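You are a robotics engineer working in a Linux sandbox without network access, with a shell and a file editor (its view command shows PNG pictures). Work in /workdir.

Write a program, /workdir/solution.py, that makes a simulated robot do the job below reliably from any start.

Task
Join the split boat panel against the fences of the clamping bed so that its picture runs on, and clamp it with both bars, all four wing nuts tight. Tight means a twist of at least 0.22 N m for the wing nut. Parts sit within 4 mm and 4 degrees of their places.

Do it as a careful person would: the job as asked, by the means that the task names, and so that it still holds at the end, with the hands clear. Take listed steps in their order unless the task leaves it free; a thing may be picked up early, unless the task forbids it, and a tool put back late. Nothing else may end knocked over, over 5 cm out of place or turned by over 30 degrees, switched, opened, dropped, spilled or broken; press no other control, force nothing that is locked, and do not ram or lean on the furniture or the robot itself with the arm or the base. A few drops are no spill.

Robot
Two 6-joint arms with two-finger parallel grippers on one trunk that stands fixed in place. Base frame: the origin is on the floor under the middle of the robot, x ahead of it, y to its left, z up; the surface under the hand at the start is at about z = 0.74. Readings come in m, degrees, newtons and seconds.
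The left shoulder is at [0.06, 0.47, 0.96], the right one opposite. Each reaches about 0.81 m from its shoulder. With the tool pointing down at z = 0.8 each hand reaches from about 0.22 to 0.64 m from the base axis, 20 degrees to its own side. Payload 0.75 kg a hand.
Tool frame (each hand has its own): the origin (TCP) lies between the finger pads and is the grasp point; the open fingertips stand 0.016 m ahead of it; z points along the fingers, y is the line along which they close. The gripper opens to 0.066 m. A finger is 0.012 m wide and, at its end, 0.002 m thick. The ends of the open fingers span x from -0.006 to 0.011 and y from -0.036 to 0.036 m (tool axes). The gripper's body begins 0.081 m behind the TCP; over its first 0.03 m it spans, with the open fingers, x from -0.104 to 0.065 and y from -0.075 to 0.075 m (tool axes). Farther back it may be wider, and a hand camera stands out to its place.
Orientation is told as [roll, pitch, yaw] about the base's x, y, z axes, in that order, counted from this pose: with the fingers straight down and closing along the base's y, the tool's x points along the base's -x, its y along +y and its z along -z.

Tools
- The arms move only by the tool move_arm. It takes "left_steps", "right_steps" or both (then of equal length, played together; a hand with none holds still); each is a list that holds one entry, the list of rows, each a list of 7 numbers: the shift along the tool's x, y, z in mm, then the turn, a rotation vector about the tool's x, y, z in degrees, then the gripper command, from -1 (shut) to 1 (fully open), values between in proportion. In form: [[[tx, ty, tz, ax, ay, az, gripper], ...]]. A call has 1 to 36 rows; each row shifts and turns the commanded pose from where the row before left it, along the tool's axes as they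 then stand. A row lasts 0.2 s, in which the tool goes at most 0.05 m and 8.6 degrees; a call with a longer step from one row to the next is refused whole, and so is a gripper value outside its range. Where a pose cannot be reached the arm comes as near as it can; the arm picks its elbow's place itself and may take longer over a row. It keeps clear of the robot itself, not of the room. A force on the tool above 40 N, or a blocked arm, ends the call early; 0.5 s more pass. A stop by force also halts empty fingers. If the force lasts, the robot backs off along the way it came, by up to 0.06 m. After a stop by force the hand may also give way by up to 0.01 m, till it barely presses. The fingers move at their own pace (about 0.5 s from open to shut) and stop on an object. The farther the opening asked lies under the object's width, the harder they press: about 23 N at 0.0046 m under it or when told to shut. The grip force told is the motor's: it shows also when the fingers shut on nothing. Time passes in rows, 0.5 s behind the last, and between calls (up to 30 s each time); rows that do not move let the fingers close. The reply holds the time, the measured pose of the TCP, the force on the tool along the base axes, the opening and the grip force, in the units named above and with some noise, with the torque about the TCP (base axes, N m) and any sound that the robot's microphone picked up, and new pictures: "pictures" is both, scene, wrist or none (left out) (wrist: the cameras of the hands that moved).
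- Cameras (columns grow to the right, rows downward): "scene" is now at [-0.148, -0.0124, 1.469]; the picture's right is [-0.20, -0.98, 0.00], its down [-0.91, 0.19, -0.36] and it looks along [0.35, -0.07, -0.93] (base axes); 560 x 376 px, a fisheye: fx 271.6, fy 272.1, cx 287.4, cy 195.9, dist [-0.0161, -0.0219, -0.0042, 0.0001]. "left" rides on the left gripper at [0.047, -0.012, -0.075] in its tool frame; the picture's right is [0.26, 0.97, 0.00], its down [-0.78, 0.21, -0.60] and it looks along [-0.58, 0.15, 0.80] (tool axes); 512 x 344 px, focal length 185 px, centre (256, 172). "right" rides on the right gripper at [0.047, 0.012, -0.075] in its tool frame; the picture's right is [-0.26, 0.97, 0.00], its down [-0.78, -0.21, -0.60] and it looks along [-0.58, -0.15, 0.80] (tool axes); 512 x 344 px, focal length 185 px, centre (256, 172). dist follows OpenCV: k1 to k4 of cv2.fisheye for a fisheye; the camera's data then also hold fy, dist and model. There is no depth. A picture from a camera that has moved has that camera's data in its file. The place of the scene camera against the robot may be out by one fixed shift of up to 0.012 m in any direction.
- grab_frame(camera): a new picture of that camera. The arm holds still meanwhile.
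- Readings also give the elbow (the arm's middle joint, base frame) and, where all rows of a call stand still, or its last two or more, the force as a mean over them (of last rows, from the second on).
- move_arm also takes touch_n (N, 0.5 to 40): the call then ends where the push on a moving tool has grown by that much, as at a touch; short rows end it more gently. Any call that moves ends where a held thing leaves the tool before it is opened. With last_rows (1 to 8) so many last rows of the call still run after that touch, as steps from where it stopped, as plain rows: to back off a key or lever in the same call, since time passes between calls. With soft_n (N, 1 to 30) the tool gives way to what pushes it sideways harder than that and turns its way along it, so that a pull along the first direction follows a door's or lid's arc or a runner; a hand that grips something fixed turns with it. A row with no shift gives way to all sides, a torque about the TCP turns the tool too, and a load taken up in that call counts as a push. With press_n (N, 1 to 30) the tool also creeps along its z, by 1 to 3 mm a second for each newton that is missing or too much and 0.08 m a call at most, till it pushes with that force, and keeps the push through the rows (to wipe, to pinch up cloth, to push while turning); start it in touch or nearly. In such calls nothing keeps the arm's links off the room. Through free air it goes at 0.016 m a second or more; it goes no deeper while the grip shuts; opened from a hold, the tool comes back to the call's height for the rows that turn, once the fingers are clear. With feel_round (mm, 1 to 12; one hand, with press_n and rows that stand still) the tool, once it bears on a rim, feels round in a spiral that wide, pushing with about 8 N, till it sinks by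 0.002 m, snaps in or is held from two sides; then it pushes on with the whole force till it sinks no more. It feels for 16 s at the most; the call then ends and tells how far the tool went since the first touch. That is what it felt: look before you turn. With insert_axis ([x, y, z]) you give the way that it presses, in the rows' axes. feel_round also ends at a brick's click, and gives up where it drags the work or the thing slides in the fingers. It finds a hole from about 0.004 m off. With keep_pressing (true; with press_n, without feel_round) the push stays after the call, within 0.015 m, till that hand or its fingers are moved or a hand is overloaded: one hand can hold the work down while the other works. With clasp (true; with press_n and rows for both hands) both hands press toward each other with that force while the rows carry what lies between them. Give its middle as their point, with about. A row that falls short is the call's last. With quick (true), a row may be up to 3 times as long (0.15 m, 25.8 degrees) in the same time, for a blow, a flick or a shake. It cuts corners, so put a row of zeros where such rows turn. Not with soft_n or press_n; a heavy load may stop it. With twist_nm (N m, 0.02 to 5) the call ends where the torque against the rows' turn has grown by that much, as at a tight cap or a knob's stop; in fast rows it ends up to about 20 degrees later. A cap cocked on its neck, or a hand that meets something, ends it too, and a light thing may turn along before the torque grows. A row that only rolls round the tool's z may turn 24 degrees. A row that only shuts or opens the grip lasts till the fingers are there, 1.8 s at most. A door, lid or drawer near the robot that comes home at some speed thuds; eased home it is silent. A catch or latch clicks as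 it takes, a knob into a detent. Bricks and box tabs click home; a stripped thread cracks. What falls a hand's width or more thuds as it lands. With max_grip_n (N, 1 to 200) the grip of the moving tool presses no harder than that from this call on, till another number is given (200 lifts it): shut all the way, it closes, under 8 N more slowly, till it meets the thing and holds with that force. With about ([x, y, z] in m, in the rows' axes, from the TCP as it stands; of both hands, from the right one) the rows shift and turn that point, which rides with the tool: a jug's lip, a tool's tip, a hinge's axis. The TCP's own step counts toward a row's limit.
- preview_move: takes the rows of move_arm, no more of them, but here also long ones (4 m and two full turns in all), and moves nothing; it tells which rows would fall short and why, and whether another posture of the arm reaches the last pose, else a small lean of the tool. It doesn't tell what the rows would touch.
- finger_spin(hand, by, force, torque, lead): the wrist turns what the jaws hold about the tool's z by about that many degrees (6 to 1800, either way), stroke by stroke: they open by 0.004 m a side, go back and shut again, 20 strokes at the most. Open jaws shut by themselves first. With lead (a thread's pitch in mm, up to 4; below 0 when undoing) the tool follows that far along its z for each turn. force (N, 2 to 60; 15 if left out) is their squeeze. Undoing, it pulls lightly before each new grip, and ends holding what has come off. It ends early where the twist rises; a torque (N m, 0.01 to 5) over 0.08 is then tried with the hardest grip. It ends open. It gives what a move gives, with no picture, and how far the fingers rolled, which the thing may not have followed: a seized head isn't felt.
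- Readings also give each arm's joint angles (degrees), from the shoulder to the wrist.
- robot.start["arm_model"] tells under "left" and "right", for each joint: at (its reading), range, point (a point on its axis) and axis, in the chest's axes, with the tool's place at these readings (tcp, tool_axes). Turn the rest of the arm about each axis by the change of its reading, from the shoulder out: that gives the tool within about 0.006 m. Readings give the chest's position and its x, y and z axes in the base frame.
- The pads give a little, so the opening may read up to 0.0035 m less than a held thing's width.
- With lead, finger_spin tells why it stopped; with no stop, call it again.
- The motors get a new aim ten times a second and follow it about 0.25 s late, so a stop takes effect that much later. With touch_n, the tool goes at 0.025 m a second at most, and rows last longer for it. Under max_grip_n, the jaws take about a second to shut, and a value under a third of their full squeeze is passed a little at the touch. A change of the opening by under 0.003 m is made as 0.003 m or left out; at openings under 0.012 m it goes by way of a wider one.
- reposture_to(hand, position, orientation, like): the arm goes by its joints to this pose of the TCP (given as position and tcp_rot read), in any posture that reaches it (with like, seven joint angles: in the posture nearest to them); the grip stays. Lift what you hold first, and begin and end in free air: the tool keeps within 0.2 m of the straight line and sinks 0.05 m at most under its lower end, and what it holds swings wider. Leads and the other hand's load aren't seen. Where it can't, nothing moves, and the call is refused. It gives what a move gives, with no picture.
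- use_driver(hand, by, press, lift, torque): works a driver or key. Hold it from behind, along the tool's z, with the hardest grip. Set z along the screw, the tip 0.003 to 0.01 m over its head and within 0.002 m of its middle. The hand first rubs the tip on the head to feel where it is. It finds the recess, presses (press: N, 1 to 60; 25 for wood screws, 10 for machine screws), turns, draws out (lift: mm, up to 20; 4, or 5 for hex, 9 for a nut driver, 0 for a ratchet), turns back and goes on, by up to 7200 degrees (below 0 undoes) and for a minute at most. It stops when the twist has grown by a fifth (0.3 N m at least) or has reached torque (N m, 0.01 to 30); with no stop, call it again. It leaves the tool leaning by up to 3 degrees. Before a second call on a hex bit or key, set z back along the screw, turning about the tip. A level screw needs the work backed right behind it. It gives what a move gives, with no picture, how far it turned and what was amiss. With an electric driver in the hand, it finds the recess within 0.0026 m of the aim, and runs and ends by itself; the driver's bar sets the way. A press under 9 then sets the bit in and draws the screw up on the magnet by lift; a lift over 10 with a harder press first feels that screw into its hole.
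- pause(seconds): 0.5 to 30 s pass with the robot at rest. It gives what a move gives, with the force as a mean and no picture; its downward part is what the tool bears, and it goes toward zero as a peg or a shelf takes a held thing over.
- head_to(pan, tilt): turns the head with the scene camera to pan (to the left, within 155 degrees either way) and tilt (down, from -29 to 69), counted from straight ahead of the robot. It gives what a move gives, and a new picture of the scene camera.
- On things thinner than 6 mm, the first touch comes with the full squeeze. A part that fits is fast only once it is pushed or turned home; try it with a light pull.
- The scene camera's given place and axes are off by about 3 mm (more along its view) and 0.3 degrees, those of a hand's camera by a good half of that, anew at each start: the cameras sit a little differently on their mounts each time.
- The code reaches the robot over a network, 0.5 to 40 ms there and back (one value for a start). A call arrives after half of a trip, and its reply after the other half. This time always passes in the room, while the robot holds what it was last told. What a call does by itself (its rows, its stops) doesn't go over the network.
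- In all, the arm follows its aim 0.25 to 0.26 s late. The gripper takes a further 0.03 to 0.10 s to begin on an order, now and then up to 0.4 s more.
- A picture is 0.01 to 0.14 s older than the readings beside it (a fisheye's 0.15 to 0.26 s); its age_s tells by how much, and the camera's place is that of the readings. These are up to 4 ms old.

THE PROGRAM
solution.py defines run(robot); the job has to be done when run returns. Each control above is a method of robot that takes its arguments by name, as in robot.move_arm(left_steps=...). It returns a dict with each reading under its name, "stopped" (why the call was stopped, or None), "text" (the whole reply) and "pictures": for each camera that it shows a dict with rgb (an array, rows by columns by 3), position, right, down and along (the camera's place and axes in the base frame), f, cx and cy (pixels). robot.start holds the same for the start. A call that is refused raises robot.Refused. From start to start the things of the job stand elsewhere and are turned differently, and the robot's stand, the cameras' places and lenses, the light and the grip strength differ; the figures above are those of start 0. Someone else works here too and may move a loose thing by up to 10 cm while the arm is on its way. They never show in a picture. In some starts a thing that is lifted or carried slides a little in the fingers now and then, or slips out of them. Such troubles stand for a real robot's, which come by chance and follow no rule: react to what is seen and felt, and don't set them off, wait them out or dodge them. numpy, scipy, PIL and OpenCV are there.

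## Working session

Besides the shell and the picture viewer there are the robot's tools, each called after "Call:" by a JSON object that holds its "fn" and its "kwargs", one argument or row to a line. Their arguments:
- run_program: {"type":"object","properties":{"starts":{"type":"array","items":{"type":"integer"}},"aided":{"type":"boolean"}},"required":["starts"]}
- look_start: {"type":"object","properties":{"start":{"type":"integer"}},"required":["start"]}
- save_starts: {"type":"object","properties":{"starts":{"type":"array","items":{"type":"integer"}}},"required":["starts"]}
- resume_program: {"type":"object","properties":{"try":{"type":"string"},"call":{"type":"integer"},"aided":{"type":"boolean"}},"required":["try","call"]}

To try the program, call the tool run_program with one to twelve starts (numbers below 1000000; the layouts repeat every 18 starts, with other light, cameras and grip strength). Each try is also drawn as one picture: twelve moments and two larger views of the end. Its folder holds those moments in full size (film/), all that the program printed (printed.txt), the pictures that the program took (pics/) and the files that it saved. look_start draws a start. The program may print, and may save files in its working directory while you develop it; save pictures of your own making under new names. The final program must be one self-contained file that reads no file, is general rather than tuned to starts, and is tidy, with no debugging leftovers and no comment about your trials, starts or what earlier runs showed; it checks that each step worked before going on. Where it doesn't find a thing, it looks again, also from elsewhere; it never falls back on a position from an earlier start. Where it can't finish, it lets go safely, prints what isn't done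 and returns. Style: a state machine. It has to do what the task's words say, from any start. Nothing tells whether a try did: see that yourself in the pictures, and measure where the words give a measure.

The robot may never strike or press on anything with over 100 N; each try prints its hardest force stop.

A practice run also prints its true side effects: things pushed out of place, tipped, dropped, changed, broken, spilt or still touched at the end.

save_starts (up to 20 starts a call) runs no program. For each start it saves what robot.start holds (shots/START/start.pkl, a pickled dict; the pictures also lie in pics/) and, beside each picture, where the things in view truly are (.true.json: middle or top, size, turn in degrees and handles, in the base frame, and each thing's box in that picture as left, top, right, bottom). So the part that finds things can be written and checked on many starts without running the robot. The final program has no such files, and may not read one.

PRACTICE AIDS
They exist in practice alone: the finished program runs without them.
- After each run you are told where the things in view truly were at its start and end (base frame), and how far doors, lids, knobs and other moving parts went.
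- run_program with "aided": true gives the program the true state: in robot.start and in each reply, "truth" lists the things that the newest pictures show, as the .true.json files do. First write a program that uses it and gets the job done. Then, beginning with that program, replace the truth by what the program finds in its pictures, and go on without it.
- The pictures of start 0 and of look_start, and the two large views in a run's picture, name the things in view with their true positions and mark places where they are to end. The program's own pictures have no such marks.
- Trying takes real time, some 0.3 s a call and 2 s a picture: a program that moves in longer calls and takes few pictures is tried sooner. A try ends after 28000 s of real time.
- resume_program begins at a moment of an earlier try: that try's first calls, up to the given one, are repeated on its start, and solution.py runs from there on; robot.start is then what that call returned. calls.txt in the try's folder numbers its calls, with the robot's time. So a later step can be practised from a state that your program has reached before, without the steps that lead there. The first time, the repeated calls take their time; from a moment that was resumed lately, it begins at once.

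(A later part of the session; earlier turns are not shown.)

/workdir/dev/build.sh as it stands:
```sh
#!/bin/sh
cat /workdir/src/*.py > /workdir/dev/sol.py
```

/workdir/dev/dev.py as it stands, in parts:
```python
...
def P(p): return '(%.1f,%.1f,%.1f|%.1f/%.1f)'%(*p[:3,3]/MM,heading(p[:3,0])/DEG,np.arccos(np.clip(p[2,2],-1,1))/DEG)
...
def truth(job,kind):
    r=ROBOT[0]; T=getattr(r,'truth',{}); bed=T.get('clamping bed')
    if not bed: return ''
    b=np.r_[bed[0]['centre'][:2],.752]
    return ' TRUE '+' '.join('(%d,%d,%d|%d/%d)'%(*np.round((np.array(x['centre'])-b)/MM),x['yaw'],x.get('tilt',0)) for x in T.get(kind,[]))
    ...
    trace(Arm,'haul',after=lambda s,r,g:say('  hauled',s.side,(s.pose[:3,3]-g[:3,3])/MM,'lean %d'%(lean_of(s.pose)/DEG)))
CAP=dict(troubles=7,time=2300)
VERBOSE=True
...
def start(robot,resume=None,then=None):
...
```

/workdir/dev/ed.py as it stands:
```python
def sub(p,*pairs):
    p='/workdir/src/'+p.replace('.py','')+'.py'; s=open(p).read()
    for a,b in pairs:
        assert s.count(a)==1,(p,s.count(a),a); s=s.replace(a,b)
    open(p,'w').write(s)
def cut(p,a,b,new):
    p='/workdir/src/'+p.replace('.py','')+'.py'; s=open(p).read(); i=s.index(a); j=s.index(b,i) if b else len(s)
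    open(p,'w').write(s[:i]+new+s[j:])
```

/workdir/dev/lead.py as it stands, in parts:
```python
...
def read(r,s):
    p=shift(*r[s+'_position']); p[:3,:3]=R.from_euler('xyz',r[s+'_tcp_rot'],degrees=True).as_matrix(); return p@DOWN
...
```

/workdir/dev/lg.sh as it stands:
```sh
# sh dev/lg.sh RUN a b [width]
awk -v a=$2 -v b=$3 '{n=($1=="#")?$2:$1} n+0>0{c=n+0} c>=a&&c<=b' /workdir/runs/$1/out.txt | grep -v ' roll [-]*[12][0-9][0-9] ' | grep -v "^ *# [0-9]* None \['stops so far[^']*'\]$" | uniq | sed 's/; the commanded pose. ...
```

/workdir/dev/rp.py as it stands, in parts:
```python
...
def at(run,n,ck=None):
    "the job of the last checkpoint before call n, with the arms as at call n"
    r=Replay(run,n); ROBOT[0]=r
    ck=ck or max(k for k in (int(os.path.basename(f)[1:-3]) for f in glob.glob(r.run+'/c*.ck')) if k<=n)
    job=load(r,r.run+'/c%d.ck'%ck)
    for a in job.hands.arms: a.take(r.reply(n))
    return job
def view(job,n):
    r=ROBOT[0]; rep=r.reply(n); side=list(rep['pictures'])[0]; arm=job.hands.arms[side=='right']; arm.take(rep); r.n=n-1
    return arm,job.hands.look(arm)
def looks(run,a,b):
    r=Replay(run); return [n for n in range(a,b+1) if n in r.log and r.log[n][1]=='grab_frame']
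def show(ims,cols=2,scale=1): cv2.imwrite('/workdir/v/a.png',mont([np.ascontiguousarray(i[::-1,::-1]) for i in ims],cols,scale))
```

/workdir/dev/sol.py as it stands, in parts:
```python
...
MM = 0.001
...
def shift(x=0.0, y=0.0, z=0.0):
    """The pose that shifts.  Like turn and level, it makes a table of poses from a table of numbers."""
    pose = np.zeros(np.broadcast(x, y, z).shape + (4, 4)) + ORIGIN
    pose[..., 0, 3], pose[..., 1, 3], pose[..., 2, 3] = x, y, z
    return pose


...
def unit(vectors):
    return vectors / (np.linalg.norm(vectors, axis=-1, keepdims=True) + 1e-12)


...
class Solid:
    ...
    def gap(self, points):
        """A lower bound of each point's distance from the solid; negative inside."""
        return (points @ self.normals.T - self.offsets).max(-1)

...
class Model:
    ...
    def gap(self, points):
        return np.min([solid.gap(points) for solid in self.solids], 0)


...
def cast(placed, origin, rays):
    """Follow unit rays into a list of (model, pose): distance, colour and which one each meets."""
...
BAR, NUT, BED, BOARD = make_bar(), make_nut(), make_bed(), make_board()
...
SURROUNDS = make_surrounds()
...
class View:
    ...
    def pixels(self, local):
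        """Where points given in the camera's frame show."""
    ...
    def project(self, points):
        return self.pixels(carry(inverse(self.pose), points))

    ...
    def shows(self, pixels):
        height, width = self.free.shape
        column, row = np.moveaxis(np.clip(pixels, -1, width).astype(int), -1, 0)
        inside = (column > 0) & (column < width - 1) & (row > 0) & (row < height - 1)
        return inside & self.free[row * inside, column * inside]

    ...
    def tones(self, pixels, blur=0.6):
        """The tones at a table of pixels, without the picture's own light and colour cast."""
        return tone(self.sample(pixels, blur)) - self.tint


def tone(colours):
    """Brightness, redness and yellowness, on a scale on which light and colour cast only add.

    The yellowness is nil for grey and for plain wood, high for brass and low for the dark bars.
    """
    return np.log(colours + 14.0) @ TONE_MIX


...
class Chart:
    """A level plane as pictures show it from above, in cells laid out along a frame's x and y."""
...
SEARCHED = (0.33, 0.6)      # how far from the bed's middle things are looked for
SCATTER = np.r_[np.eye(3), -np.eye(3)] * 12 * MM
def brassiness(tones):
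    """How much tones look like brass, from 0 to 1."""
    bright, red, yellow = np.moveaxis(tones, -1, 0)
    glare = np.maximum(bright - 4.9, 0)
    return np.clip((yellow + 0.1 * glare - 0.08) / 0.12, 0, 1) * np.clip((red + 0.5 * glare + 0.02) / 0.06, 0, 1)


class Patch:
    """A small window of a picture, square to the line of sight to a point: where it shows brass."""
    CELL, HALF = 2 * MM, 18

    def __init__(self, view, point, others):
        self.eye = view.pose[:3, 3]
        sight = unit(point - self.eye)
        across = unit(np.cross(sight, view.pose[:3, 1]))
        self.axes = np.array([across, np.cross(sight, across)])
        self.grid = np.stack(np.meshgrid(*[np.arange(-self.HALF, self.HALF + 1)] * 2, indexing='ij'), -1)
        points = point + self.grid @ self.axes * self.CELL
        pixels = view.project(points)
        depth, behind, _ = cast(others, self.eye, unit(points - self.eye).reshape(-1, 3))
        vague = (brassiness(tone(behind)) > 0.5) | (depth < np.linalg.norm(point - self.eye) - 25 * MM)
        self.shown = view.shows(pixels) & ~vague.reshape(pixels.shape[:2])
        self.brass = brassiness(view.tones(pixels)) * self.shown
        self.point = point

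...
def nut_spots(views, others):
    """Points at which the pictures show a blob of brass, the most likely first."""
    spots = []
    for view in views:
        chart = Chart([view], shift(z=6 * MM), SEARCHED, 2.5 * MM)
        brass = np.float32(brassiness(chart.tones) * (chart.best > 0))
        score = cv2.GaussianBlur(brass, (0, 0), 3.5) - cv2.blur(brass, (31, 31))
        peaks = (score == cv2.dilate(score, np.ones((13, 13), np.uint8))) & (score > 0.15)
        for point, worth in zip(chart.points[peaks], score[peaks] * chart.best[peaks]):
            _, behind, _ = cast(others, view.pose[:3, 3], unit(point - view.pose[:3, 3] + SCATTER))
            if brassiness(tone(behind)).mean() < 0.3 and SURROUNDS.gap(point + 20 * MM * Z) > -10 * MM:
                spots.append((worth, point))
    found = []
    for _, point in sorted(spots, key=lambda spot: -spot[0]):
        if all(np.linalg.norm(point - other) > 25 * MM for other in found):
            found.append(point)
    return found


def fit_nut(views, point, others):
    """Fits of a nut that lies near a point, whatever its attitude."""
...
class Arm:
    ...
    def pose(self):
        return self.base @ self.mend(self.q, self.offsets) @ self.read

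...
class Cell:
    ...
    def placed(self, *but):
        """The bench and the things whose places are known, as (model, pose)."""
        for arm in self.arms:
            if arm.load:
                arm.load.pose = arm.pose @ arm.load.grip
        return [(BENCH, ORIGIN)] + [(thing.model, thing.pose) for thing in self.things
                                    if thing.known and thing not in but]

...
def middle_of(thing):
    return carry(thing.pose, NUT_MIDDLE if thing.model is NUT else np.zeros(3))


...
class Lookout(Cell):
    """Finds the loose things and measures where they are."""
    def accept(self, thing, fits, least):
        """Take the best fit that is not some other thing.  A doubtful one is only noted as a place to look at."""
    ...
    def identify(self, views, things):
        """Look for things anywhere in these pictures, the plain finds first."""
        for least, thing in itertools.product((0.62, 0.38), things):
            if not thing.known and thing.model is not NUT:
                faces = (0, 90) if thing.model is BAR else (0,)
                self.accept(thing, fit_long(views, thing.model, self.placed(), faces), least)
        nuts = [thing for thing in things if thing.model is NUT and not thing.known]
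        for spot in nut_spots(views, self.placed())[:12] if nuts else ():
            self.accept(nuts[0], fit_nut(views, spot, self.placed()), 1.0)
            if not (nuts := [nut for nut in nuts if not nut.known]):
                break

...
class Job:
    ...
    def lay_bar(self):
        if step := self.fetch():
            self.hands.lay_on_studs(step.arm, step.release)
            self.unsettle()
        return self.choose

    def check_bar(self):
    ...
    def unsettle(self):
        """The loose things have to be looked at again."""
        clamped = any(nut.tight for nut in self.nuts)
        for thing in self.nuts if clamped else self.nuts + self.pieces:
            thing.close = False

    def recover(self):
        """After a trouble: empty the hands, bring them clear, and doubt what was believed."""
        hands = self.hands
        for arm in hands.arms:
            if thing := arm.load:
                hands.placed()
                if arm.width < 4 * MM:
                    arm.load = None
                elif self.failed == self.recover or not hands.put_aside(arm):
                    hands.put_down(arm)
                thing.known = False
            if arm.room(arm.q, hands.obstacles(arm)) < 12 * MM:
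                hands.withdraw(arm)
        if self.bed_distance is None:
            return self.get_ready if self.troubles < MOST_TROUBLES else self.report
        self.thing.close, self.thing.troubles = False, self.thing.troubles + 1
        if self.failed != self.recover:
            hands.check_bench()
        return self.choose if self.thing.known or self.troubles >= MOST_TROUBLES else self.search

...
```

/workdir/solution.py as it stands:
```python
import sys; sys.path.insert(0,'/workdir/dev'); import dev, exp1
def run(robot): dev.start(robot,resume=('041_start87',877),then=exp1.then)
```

```bash
cd /workdir/dev; python3 - <<'E'
from ed import *
sub('34_find',
('''class Patch:''','''def brass_before(tones, behind):
    """The brassiness in front of other colours.  On the panel's yellow sky only what is yellower counts."""
    ground = tone(behind)
    return brassiness(tones - ground * (0, 0, 0.9) * (brassiness(ground) > 0.3)[..., None])


class Patch:'''),
('''        depth, behind, _ = cast(others, self.eye, unit(points - self.eye).reshape(-1, 3))
        vague = (brassiness(tone(behind)) > 0.5) | (depth < np.linalg.norm(point - self.eye) - 25 * MM)
        self.shown = view.shows(pixels) & ~vague.reshape(pixels.shape[:2])
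        self.brass = brassiness(view.tones(pixels)) * self.shown
''','''        depth, behind, _ = cast(others, self.eye, unit(points - self.eye).reshape(-1, 3))
        hidden = depth < np.linalg.norm(point - self.eye) - 25 * MM
        self.shown = view.shows(pixels) & ~hidden.reshape(pixels.shape[:2])
        self.brass = brass_before(view.tones(pixels), behind.reshape(points.shape)) * self.shown
'''),
('''        chart = Chart([view], shift(z=6 * MM), SEARCHED, 2.5 * MM)
        brass = np.float32(brassiness(chart.tones) * (chart.best > 0))
''','''        chart, eye = Chart([view], shift(z=6 * MM), SEARCHED, 2.5 * MM), view.pose[:3, 3]
        brass = np.float32(brassiness(chart.tones) * (chart.best > 0))
        brass[brass > 0] = brass_before(chart.tones[brass > 0], cast(others, eye, unit(chart.points[brass > 0] - eye))[1])
'''),
('''            _, behind, _ = cast(others, view.pose[:3, 3], unit(point - view.pose[:3, 3] + SCATTER))
            if brassiness(tone(behind)).mean() < 0.3 and SURROUNDS.gap(point + 20 * MM * Z) > -10 * MM:
                spots.append((worth, point))
''','''            depth = min(np.linalg.norm(point - eye), cast(others, eye, unit(point - eye)[None])[0][0] - 6 * MM)
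            if SURROUNDS.gap(point + 20 * MM * Z) > -10 * MM:
                spots.append((worth, eye + unit(point - eye) * depth))
'''))
sub('90_job',('''        self.thing.close, self.thing.troubles = False, self.thing.troubles + 1
''','''        self.unsettle()
        self.thing.close, self.thing.troubles = False, self.thing.troubles + 1
'''))
E
sh build.sh; cat > q14.py <<'E'
from rp import *
import time
run='031_start66'
job=at(run,512); H=job.hands
vs=[view(job,n)[1] for n in looks(run,505,522)]
print(looks(run,505,522),truth(H,'wing nut'),[(t.name[:3],t.known,P(t.pose)) for t in H.things if t.model is NUT])
lost=[t for t in H.things if t.model is NUT and not t.known] or [job.thing]
for t in lost: t.known=False
t0=time.time(); S=nut_spots(vs,H.placed()); print(time.time()-t0,np.round(np.array(S)/MM))
for s in S[:4]:
    f=fit_nut(vs,s,H.placed()); print([(P(x.pose),round(x.share,2),round(x.worth,2)) for x in sorted(f,key=lambda x:-x.worth)[:2]])
E
python3 - < q14.py
```

```text
[509, 512, 515, 517, 519, 521]  TRUE (-56,-115,71|125/0) (21,-73,52|-3/0) (-24,-408,-2|159/87) [('win', np.True_, '(-54.9,-114.9,60.0|136.9/0.0)'), ('win', np.True_, '(-55.0,115.0,67.0|45.4/0.0)'), ('win', np.True_, '(-27.4,-419.0,-1.4|160.1/86.9)'), ('win', np.True_, '(103.5,357.9,8.7|-54.7/90.5)')]
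0.15909433364868164 [[ 36. -92.  24.]
 [ 38. -63.  43.]]
[('(39.0,-86.2,36.1|47.1/166.8)', np.float64(0.72), np.float64(0.85)), ('(41.3,-89.8,35.5|-149.4/140.9)', np.float64(0.45), np.float64(0.77))]
[('(45.4,-85.0,33.8|64.6/88.4)', np.float64(0.45), np.float64(0.54)), ('(42.9,-86.7,40.9|63.7/122.9)', np.float64(0.49), np.float64(0.5))]
```

```bash
cd /workdir/dev; sh lg.sh 031_start66 495 525 170; cat >> q14.py <<'E'
ims=[]
for v in vs:
    im=v.rgb[...,::-1].copy()
    for s in S: cv2.circle(im,tuple(v.project(s).astype(int)),4,(0,0,255),1)
    cv2.circle(im,tuple(v.project(np.array([21,-73,52])*MM).astype(int)),4,(255,0,0),1)
    ims.append(im)
show(ims,3,1)
E
python3 - < q14.py >/dev/null
```

```text
 # 495 stopped in row 23 (right hand): the torque grew by the amount asked
 496 934 roll 4 -> 51.8 lead 2.4 tw 0.65 [ -53.25 -115.08 71.93] w 29.2
 497 935 roll -42 -> 13.1 lead -1.0 tw -0.04 [ -53.27 -115.22 71.95] w 27.5
 504 949 roll -71 -> 41.3 lead -1.1 tw -0.10 [ -53.15 -115.2 71.86] w 28.1
 505 950 roll 42 -> 82.0 lead 0.2 tw -0.02 [ -52.86 -115.45 72.04] w 27.7
 506 952 TURNED (-55, -115) 13
 509 958 register [-0.37 -0.28 -0.09 -0.13 0.43 -0.09] s0.80 n296
Trouble: a wing nut is no longer on its stud.
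 509 958 recover s0.18 n20
 512 965 bench moved (0.1,0.1,-0.4|-0.3/0.0) s0.73 n189 now [474.8 -93.3] [0.475, -0.094, 0.786]
 519 979 identify win?
```

View /workdir/v/a.png

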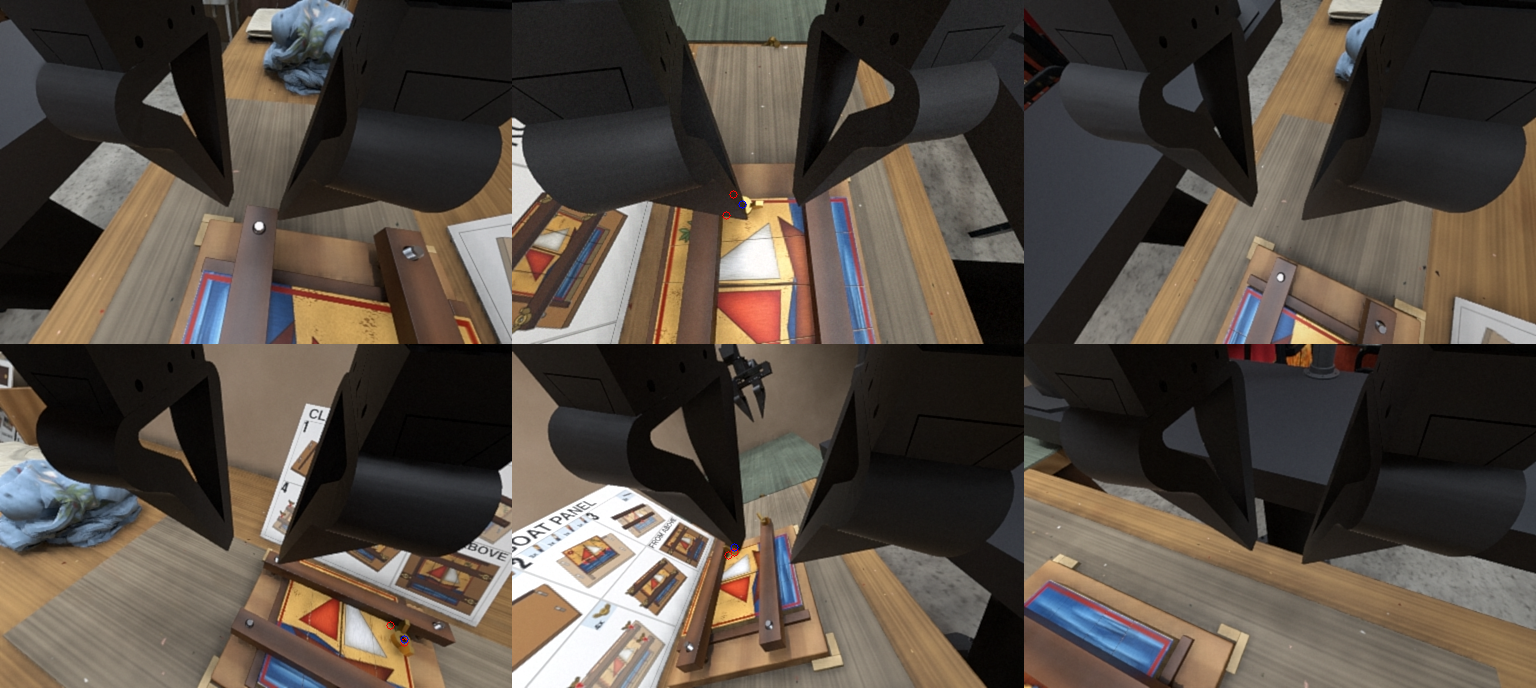

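```bash
cd /workdir/dev; cat > q14.py <<'E'
from rp import *
import time
run='031_start66'
job=at(run,512); H=job.hands
L=looks(run,520,700); print(L)
vs=[view(job,n)[1] for n in L[:10]]
for t in H.things:
    if t.model is NUT and t.pose[1,3]>.1 and t.pose[2,3]>.05: t.known=False
t0=time.time(); S=nut_spots(vs,H.placed()); print(time.time()-t0,np.round(np.array(S)/MM))
for s in S[:4]:
    f=fit_nut(vs,s,H.placed()); print([(P(x.pose),round(float(x.share),2),round(float(x.worth),2)) for x in sorted(f,key=lambda x:-x.worth)[:2]])
E
python3 - < q14.py; ls ../runs | grep 041; ls *.py | tr '\n' ' '
```

```text
[521, 523, 525, 527, 530, 532, 534, 536, 539, 541, 543, 545, 547, 549, 551, 554, 556, 558, 560, 563, 565, 567, 569, 571, 573, 575, 578, 580, 582, 584, 586, 589, 591, 593, 595, 597, 599, 601, 604, 606, 608, 610, 613, 615, 617, 619, 621, 623, 625, 628, 630, 632, 634, 637, 639, 641, 643, 645, 647, 649, 652, 654, 656, 658, 660, 663, 665, 667, 669, 671, 673, 675, 678, 680, 682, 684, 687, 689, 691, 693, 695, 697, 699]
0.2201235294342041 [[-302. -450.    6.]
 [  18. -127.   22.]
 [  77.  -42.   42.]
 [-300. -415.    6.]]
[]
[('(8.8,-115.4,29.0|84.3/111.3)', 0.44, 0.64), ('(27.0,-115.2,27.1|94.0/91.1)', 0.26, 0.56)]
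[('(66.0,-23.7,47.8|54.7/91.5)', 0.65, 0.65), ('(66.3,-31.7,47.5|106.1/89.0)', 0.38, 0.48)]
[]
041_start76
041_start80
041_start81
041_start82
041_start84
041_start85
041_start86
041_start87
041_start88
041_start89
a1.py a2.py band.py base.py dbg.py dev.py e.py e1.py e2.py ed.py ev.py ex.py exp1.py f1.py f2.py f3.py f4.py fstat.py g1.py g2.py g3.py g4.py geo.py geo2.py hov.py kin.py lead.py lead1.py lead2.py map1.py map2.py map3.py mont.py n1.py n2.py nlay.py nplan.py o1.py o2.py o3.py o4.py o5.py o6.py o7.py p1.py p2.py p3.py p4.py plot.py pv.py q1.py q10.py q11.py q12.py q13.py q14.py q2.py q3.py q4.py q5.py q6.py q7.py q8.py q9.py r1.py rec.py rp.py s1.py s2.py s3.py s4.py s5.py s6.py s7.py sfm.py sol.py t1.py t10.py t11.py t2.py t3.py t4.py t5.py t6.py t7.py t8.py t9.py why.py 
```

```bash
cd /workdir/dev; cat >> q14.py <<'E'
ims=[]
c=np.array([21,-73,52])*MM
for v in vs:
    im=v.rgb[...,::-1].copy(); p=v.project(c)
    if not v.shows(p[None])[0]: continue
    for s in S: cv2.circle(im,tuple(v.project(s).astype(int)),4,(0,0,255),1)
    pa=Patch(v,c,H.placed())
    im[:111,:111]=cv2.resize(np.uint8(pa.brass*200+55*pa.shown),(111,111),interpolation=0)[...,None]
    ims.append(im)
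show(ims,3,1)
f=fit_nut(vs,c,H.placed()); print([(P(x.pose),round(float(x.share),2),round(float(x.worth),2)) for x in sorted(f,key=lambda x:-x.worth)[:2]])
E
python3 - < q14.py | tail -1
```

```text
[('(29.7,-58.2,48.3|109.8/83.1)', 0.62, 0.89), ('(25.9,-58.4,43.9|106.8/55.9)', 0.52, 0.69)]
```

View /workdir/v/a.png

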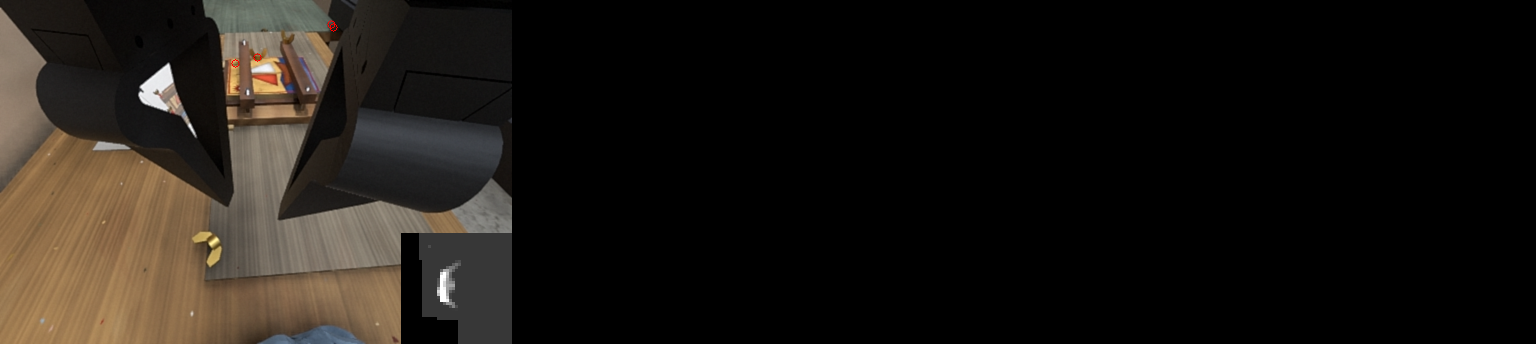

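```bash
cd /workdir/dev; python3 - <<'E'
from ed import *
sub('55_keep',('''        nuts = [thing for thing in things if thing.model is NUT and not thing.known]
''','''        nuts, fits = [thing for thing in things if thing.model is NUT and not thing.known], []
'''),('''            self.accept(nuts[0], fit_nut(views, spot, self.placed()), 1.0)
''','''            fits += fit_nut(views, spot, self.placed())
            self.accept(nuts[0], fits, 1.0)
'''))
E
sh build.sh; cat > q15.py <<'E'
from rp import *
import time
dev.VERBOSE=False
for run in sorted(glob.glob('/workdir/runs/041_*'))[:10]:
    run=os.path.basename(run); ck=min(int(os.path.basename(f)[1:-3]) for f in glob.glob('/workdir/runs/%s/c*.ck'%run))
    job=at(run,ck); H=job.hands
    vs=[view(job,n)[1] for n in looks(run,0,ck)]
    nuts=job.nuts; old=[middle_of(n) for n in nuts if n.known]
    for n in nuts: n.known=False
    t0=time.time(); Lookout.identify(H,vs,nuts); print(run,len(old),'%.1f'%(time.time()-t0),[round(min(np.linalg.norm(middle_of(n)-o) for o in old)/MM,1) for n in nuts if n.known])
E
python3 - < q15.py | grep 041
```

```text
041_start76 4 2.0 [np.float64(0.0), np.float64(0.0), np.float64(0.0), np.float64(0.0)]
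041_start80 4 2.8 [np.float64(0.0), np.float64(0.0), np.float64(0.0), np.float64(0.0)]
041_start81 4 1.9 [np.float64(0.0), np.float64(0.0), np.float64(0.1), np.float64(0.0)]
041_start82 4 2.4 [np.float64(0.0), np.float64(0.0), np.float64(0.0), np.float64(0.0)]
041_start84 4 2.3 [np.float64(0.0), np.float64(0.3), np.float64(1.1), np.float64(0.3)]
041_start85 4 2.0 [np.float64(0.0), np.float64(0.0), np.float64(0.0), np.float64(0.0)]
041_start86 4 1.9 [np.float64(0.0), np.float64(0.0), np.float64(0.0), np.float64(0.1)]
041_start87 4 2.0 [np.float64(0.0), np.float64(0.0), np.float64(0.0), np.float64(0.0)]
041_start88 4 2.4 [np.float64(0.1), np.float64(0.4), np.float64(0.0), np.float64(0.4)]
041_start89 4 2.0 [np.float64(0.0), np.float64(1.6), np.float64(0.1), np.float64(0.0)]
```

```bash
cd /workdir; sh dev/build.sh; cp dev/sol.py solution.py; python3 -c "import ast;ast.parse(open('solution.py').read())"
```

```text
(no output)
```

Call:
{"fn": "run_program", "kwargs": {
  "starts": [90,91]
}}

```text
start 90: the program ran to its end; ended at 1597 s after 917 calls; force stops 0; side effects: none; picture: runs/045_start90/film.png
truly, at the start (base frame, m): sun piece middle [0.474, -0.244, 0.762], turned 92.0 degrees; red sail piece middle [0.478, 0.266, 0.762], turned -90.0 degrees; white sail piece middle [0.478, -0.15, 0.762], turned -90.0 degrees; sprig piece middle [0.478, 0.352, 0.762], turned -90.0 degrees; clamping bar middle [0.318, 0.215, 0.762], turned -90.0 degrees; clamping bar middle [0.318, -0.105, 0.762], turned -90.0 degrees; wing nut middle [0.594, 0.426, 0.761], turned 48.0 degrees; wing nut middle [0.494, -0.329, 0.761], turned -166.0 degrees; wing nut middle [0.425, 0.469, 0.749], turned -86.0 degrees; wing nut middle [0.421, -0.339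, 0.761], turned 8.0 degrees; clamp work board middle [0.443, 0.055, 0.749], turned -90.0 degrees; clamping bed middle [0.473, 0.055, 0.786], turned -90.0 degrees
truly, at the end (base frame, m): sun piece middle [0.468, 0.118, 0.782], turned -90.0 degrees; red sail piece middle [0.469, 0.081, 0.782], turned -90.0 degrees; white sail piece middle [0.469, 0.038, 0.782], turned -90.0 degrees; sprig piece middle [0.469, -0.002, 0.782], turned -90.0 degrees; clamping bar middle [0.414, 0.057, 0.802], turned -89.0 degrees; clamping bar middle [0.525, 0.057, 0.802], turned -90.0 degrees; wing nut middle [0.414, -0.057, 0.824], turned 72.0 degrees; wing nut middle [0.524, -0.057, 0.824], turned -150.0 degrees; blue work t-shirt middle [0.482, 0.602, 0.783], its own corners (two of the hem, then the upper outer ends) [[0.576, 0.611, 0.743], [0.471, 0.584, 0.742], [0.562, 0.732, 0.752], [0.551, 0.543, 0.741]], the middle of its top edge [0.372, 0.634, 0.744], 12% lying open
Trouble: the sprig piece is not where it was.
The panel is joined and clamped.

start 91: the program ran to its end; ended at 1444 s after 839 calls; force stops 0; side effects: none; picture: runs/045_start91/film.png
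truly, at the start (base frame, m): sun piece middle [0.478, -0.283, 0.762], turned -90.0 degrees; red sail piece middle [0.491, 0.189, 0.762], turned -88.0 degrees; white sail piece middle [0.478, -0.2, 0.762], turned -90.0 degrees; sprig piece middle [0.478, 0.302, 0.762], turned -90.0 degrees; clamping bar middle [0.318, 0.165, 0.762], turned -90.0 degrees; clamping bar middle [0.31, -0.134, 0.762], turned 83.0 degrees; wing nut middle [0.543, 0.39, 0.761], turned -70.0 degrees; wing nut middle [0.498, -0.376, 0.761], turned 169.0 degrees; wing nut middle [0.457, 0.386, 0.761], turned 77.0 degrees; wing nut middle [0.336, -0.33, 0.761], turned -153.0 degrees; clamp work board middle [0.443, 0.005, 0.749], turned -90.0 degrees; clamping bed middle [0.473, 0.005, 0.786], turned -90.0 degrees
truly, at the end (base frame, m): sun piece middle [0.473, 0.067, 0.782], turned -91.0 degrees; red sail piece middle [0.474, 0.03, 0.782], turned -91.0 degrees; white sail piece middle [0.474, -0.013, 0.782], turned -91.0 degrees; sprig piece middle [0.473, -0.053, 0.782], turned -91.0 degrees; clamping bar middle [0.529, 0.005, 0.802], turned 89.0 degrees; clamping bar middle [0.419, 0.007, 0.802], turned -91.0 degrees; wing nut middle [0.53, 0.121, 0.824], turned -151.0 degrees; wing nut middle [0.42, 0.122, 0.824], turned -32.0 degrees; wing nut middle [0.418, -0.108, 0.824], turned -106.0 degrees; blue work t-shirt middle [0.482, 0.552, 0.784], its own corners (two of the hem, then the upper outer ends) [[0.576, 0.56, 0.744], [0.472, 0.533, 0.742], [0.563, 0.681, 0.752], [0.551, 0.493, 0.741]], the middle of its top edge [0.372, 0.584, 0.744], 12% lying open
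The panel is joined and clamped.
```

View /workdir/runs/045_start90/film.png

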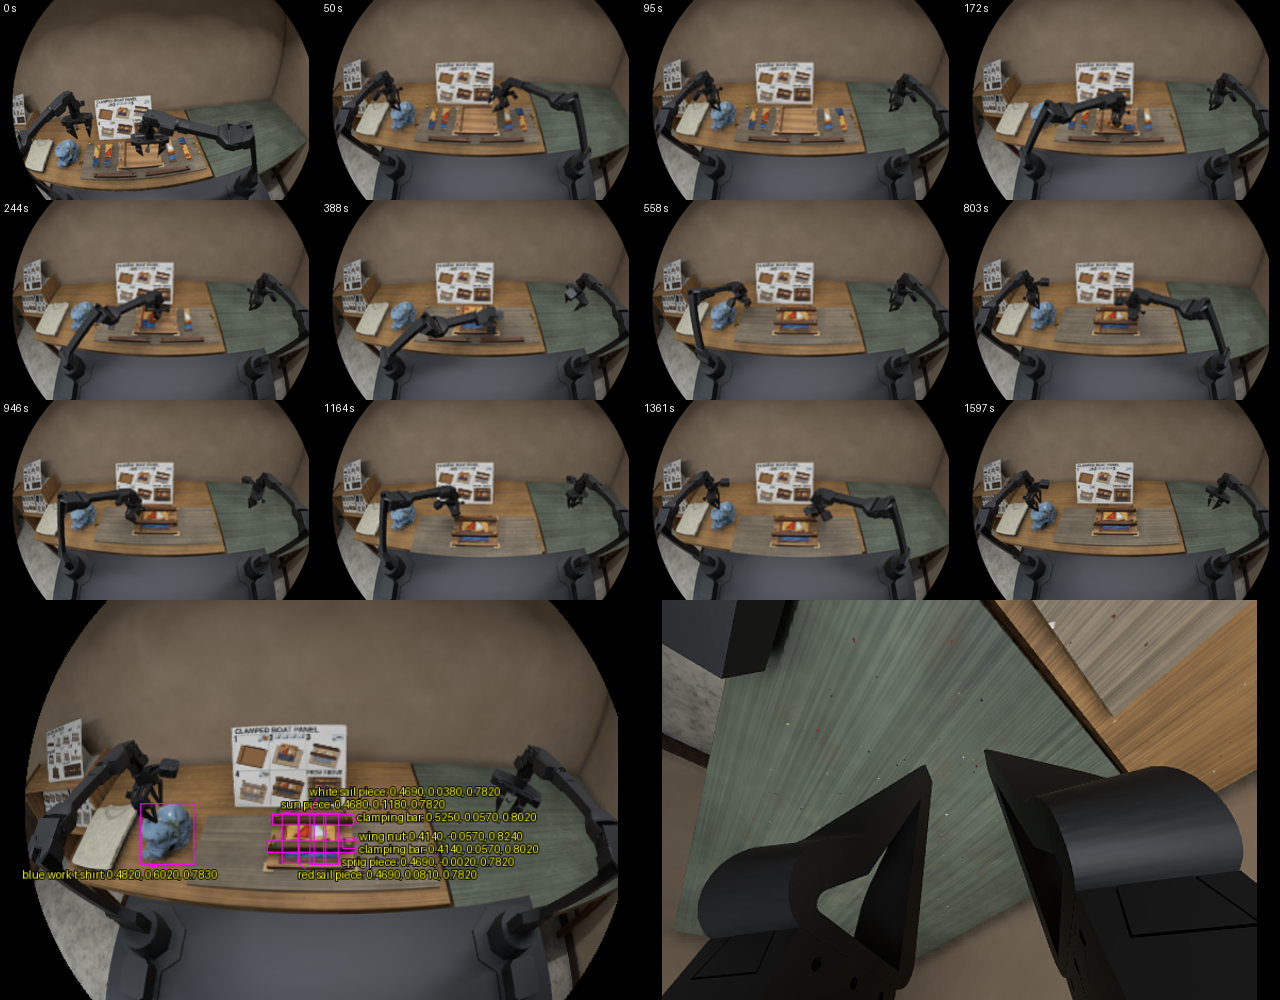

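```bash
cd /workdir; ls runs/045_start90 runs/045_start90/film; cat runs/045_start90/printed.txt; tail -3 runs/045_start90/calls.txt | cut -c1-300
```

```text
runs/045_start90:
calls.txt
film
film.png
pics
printed.txt
solution.py

runs/045_start90/film:
00_0s.png
01_50s.png
02_95s.png
03_172s.png
04_244s.png
05_388s.png
06_558s.png
07_803s.png
08_946s.png
09_1164s.png
10_1361s.png
11_1597s.png
Trouble: the sprig piece is not where it was.
The panel is joined and clamped.
915 1593.2 s move_arm
916 1593.2 s grab_frame
917 1596.8 s move_arm
```

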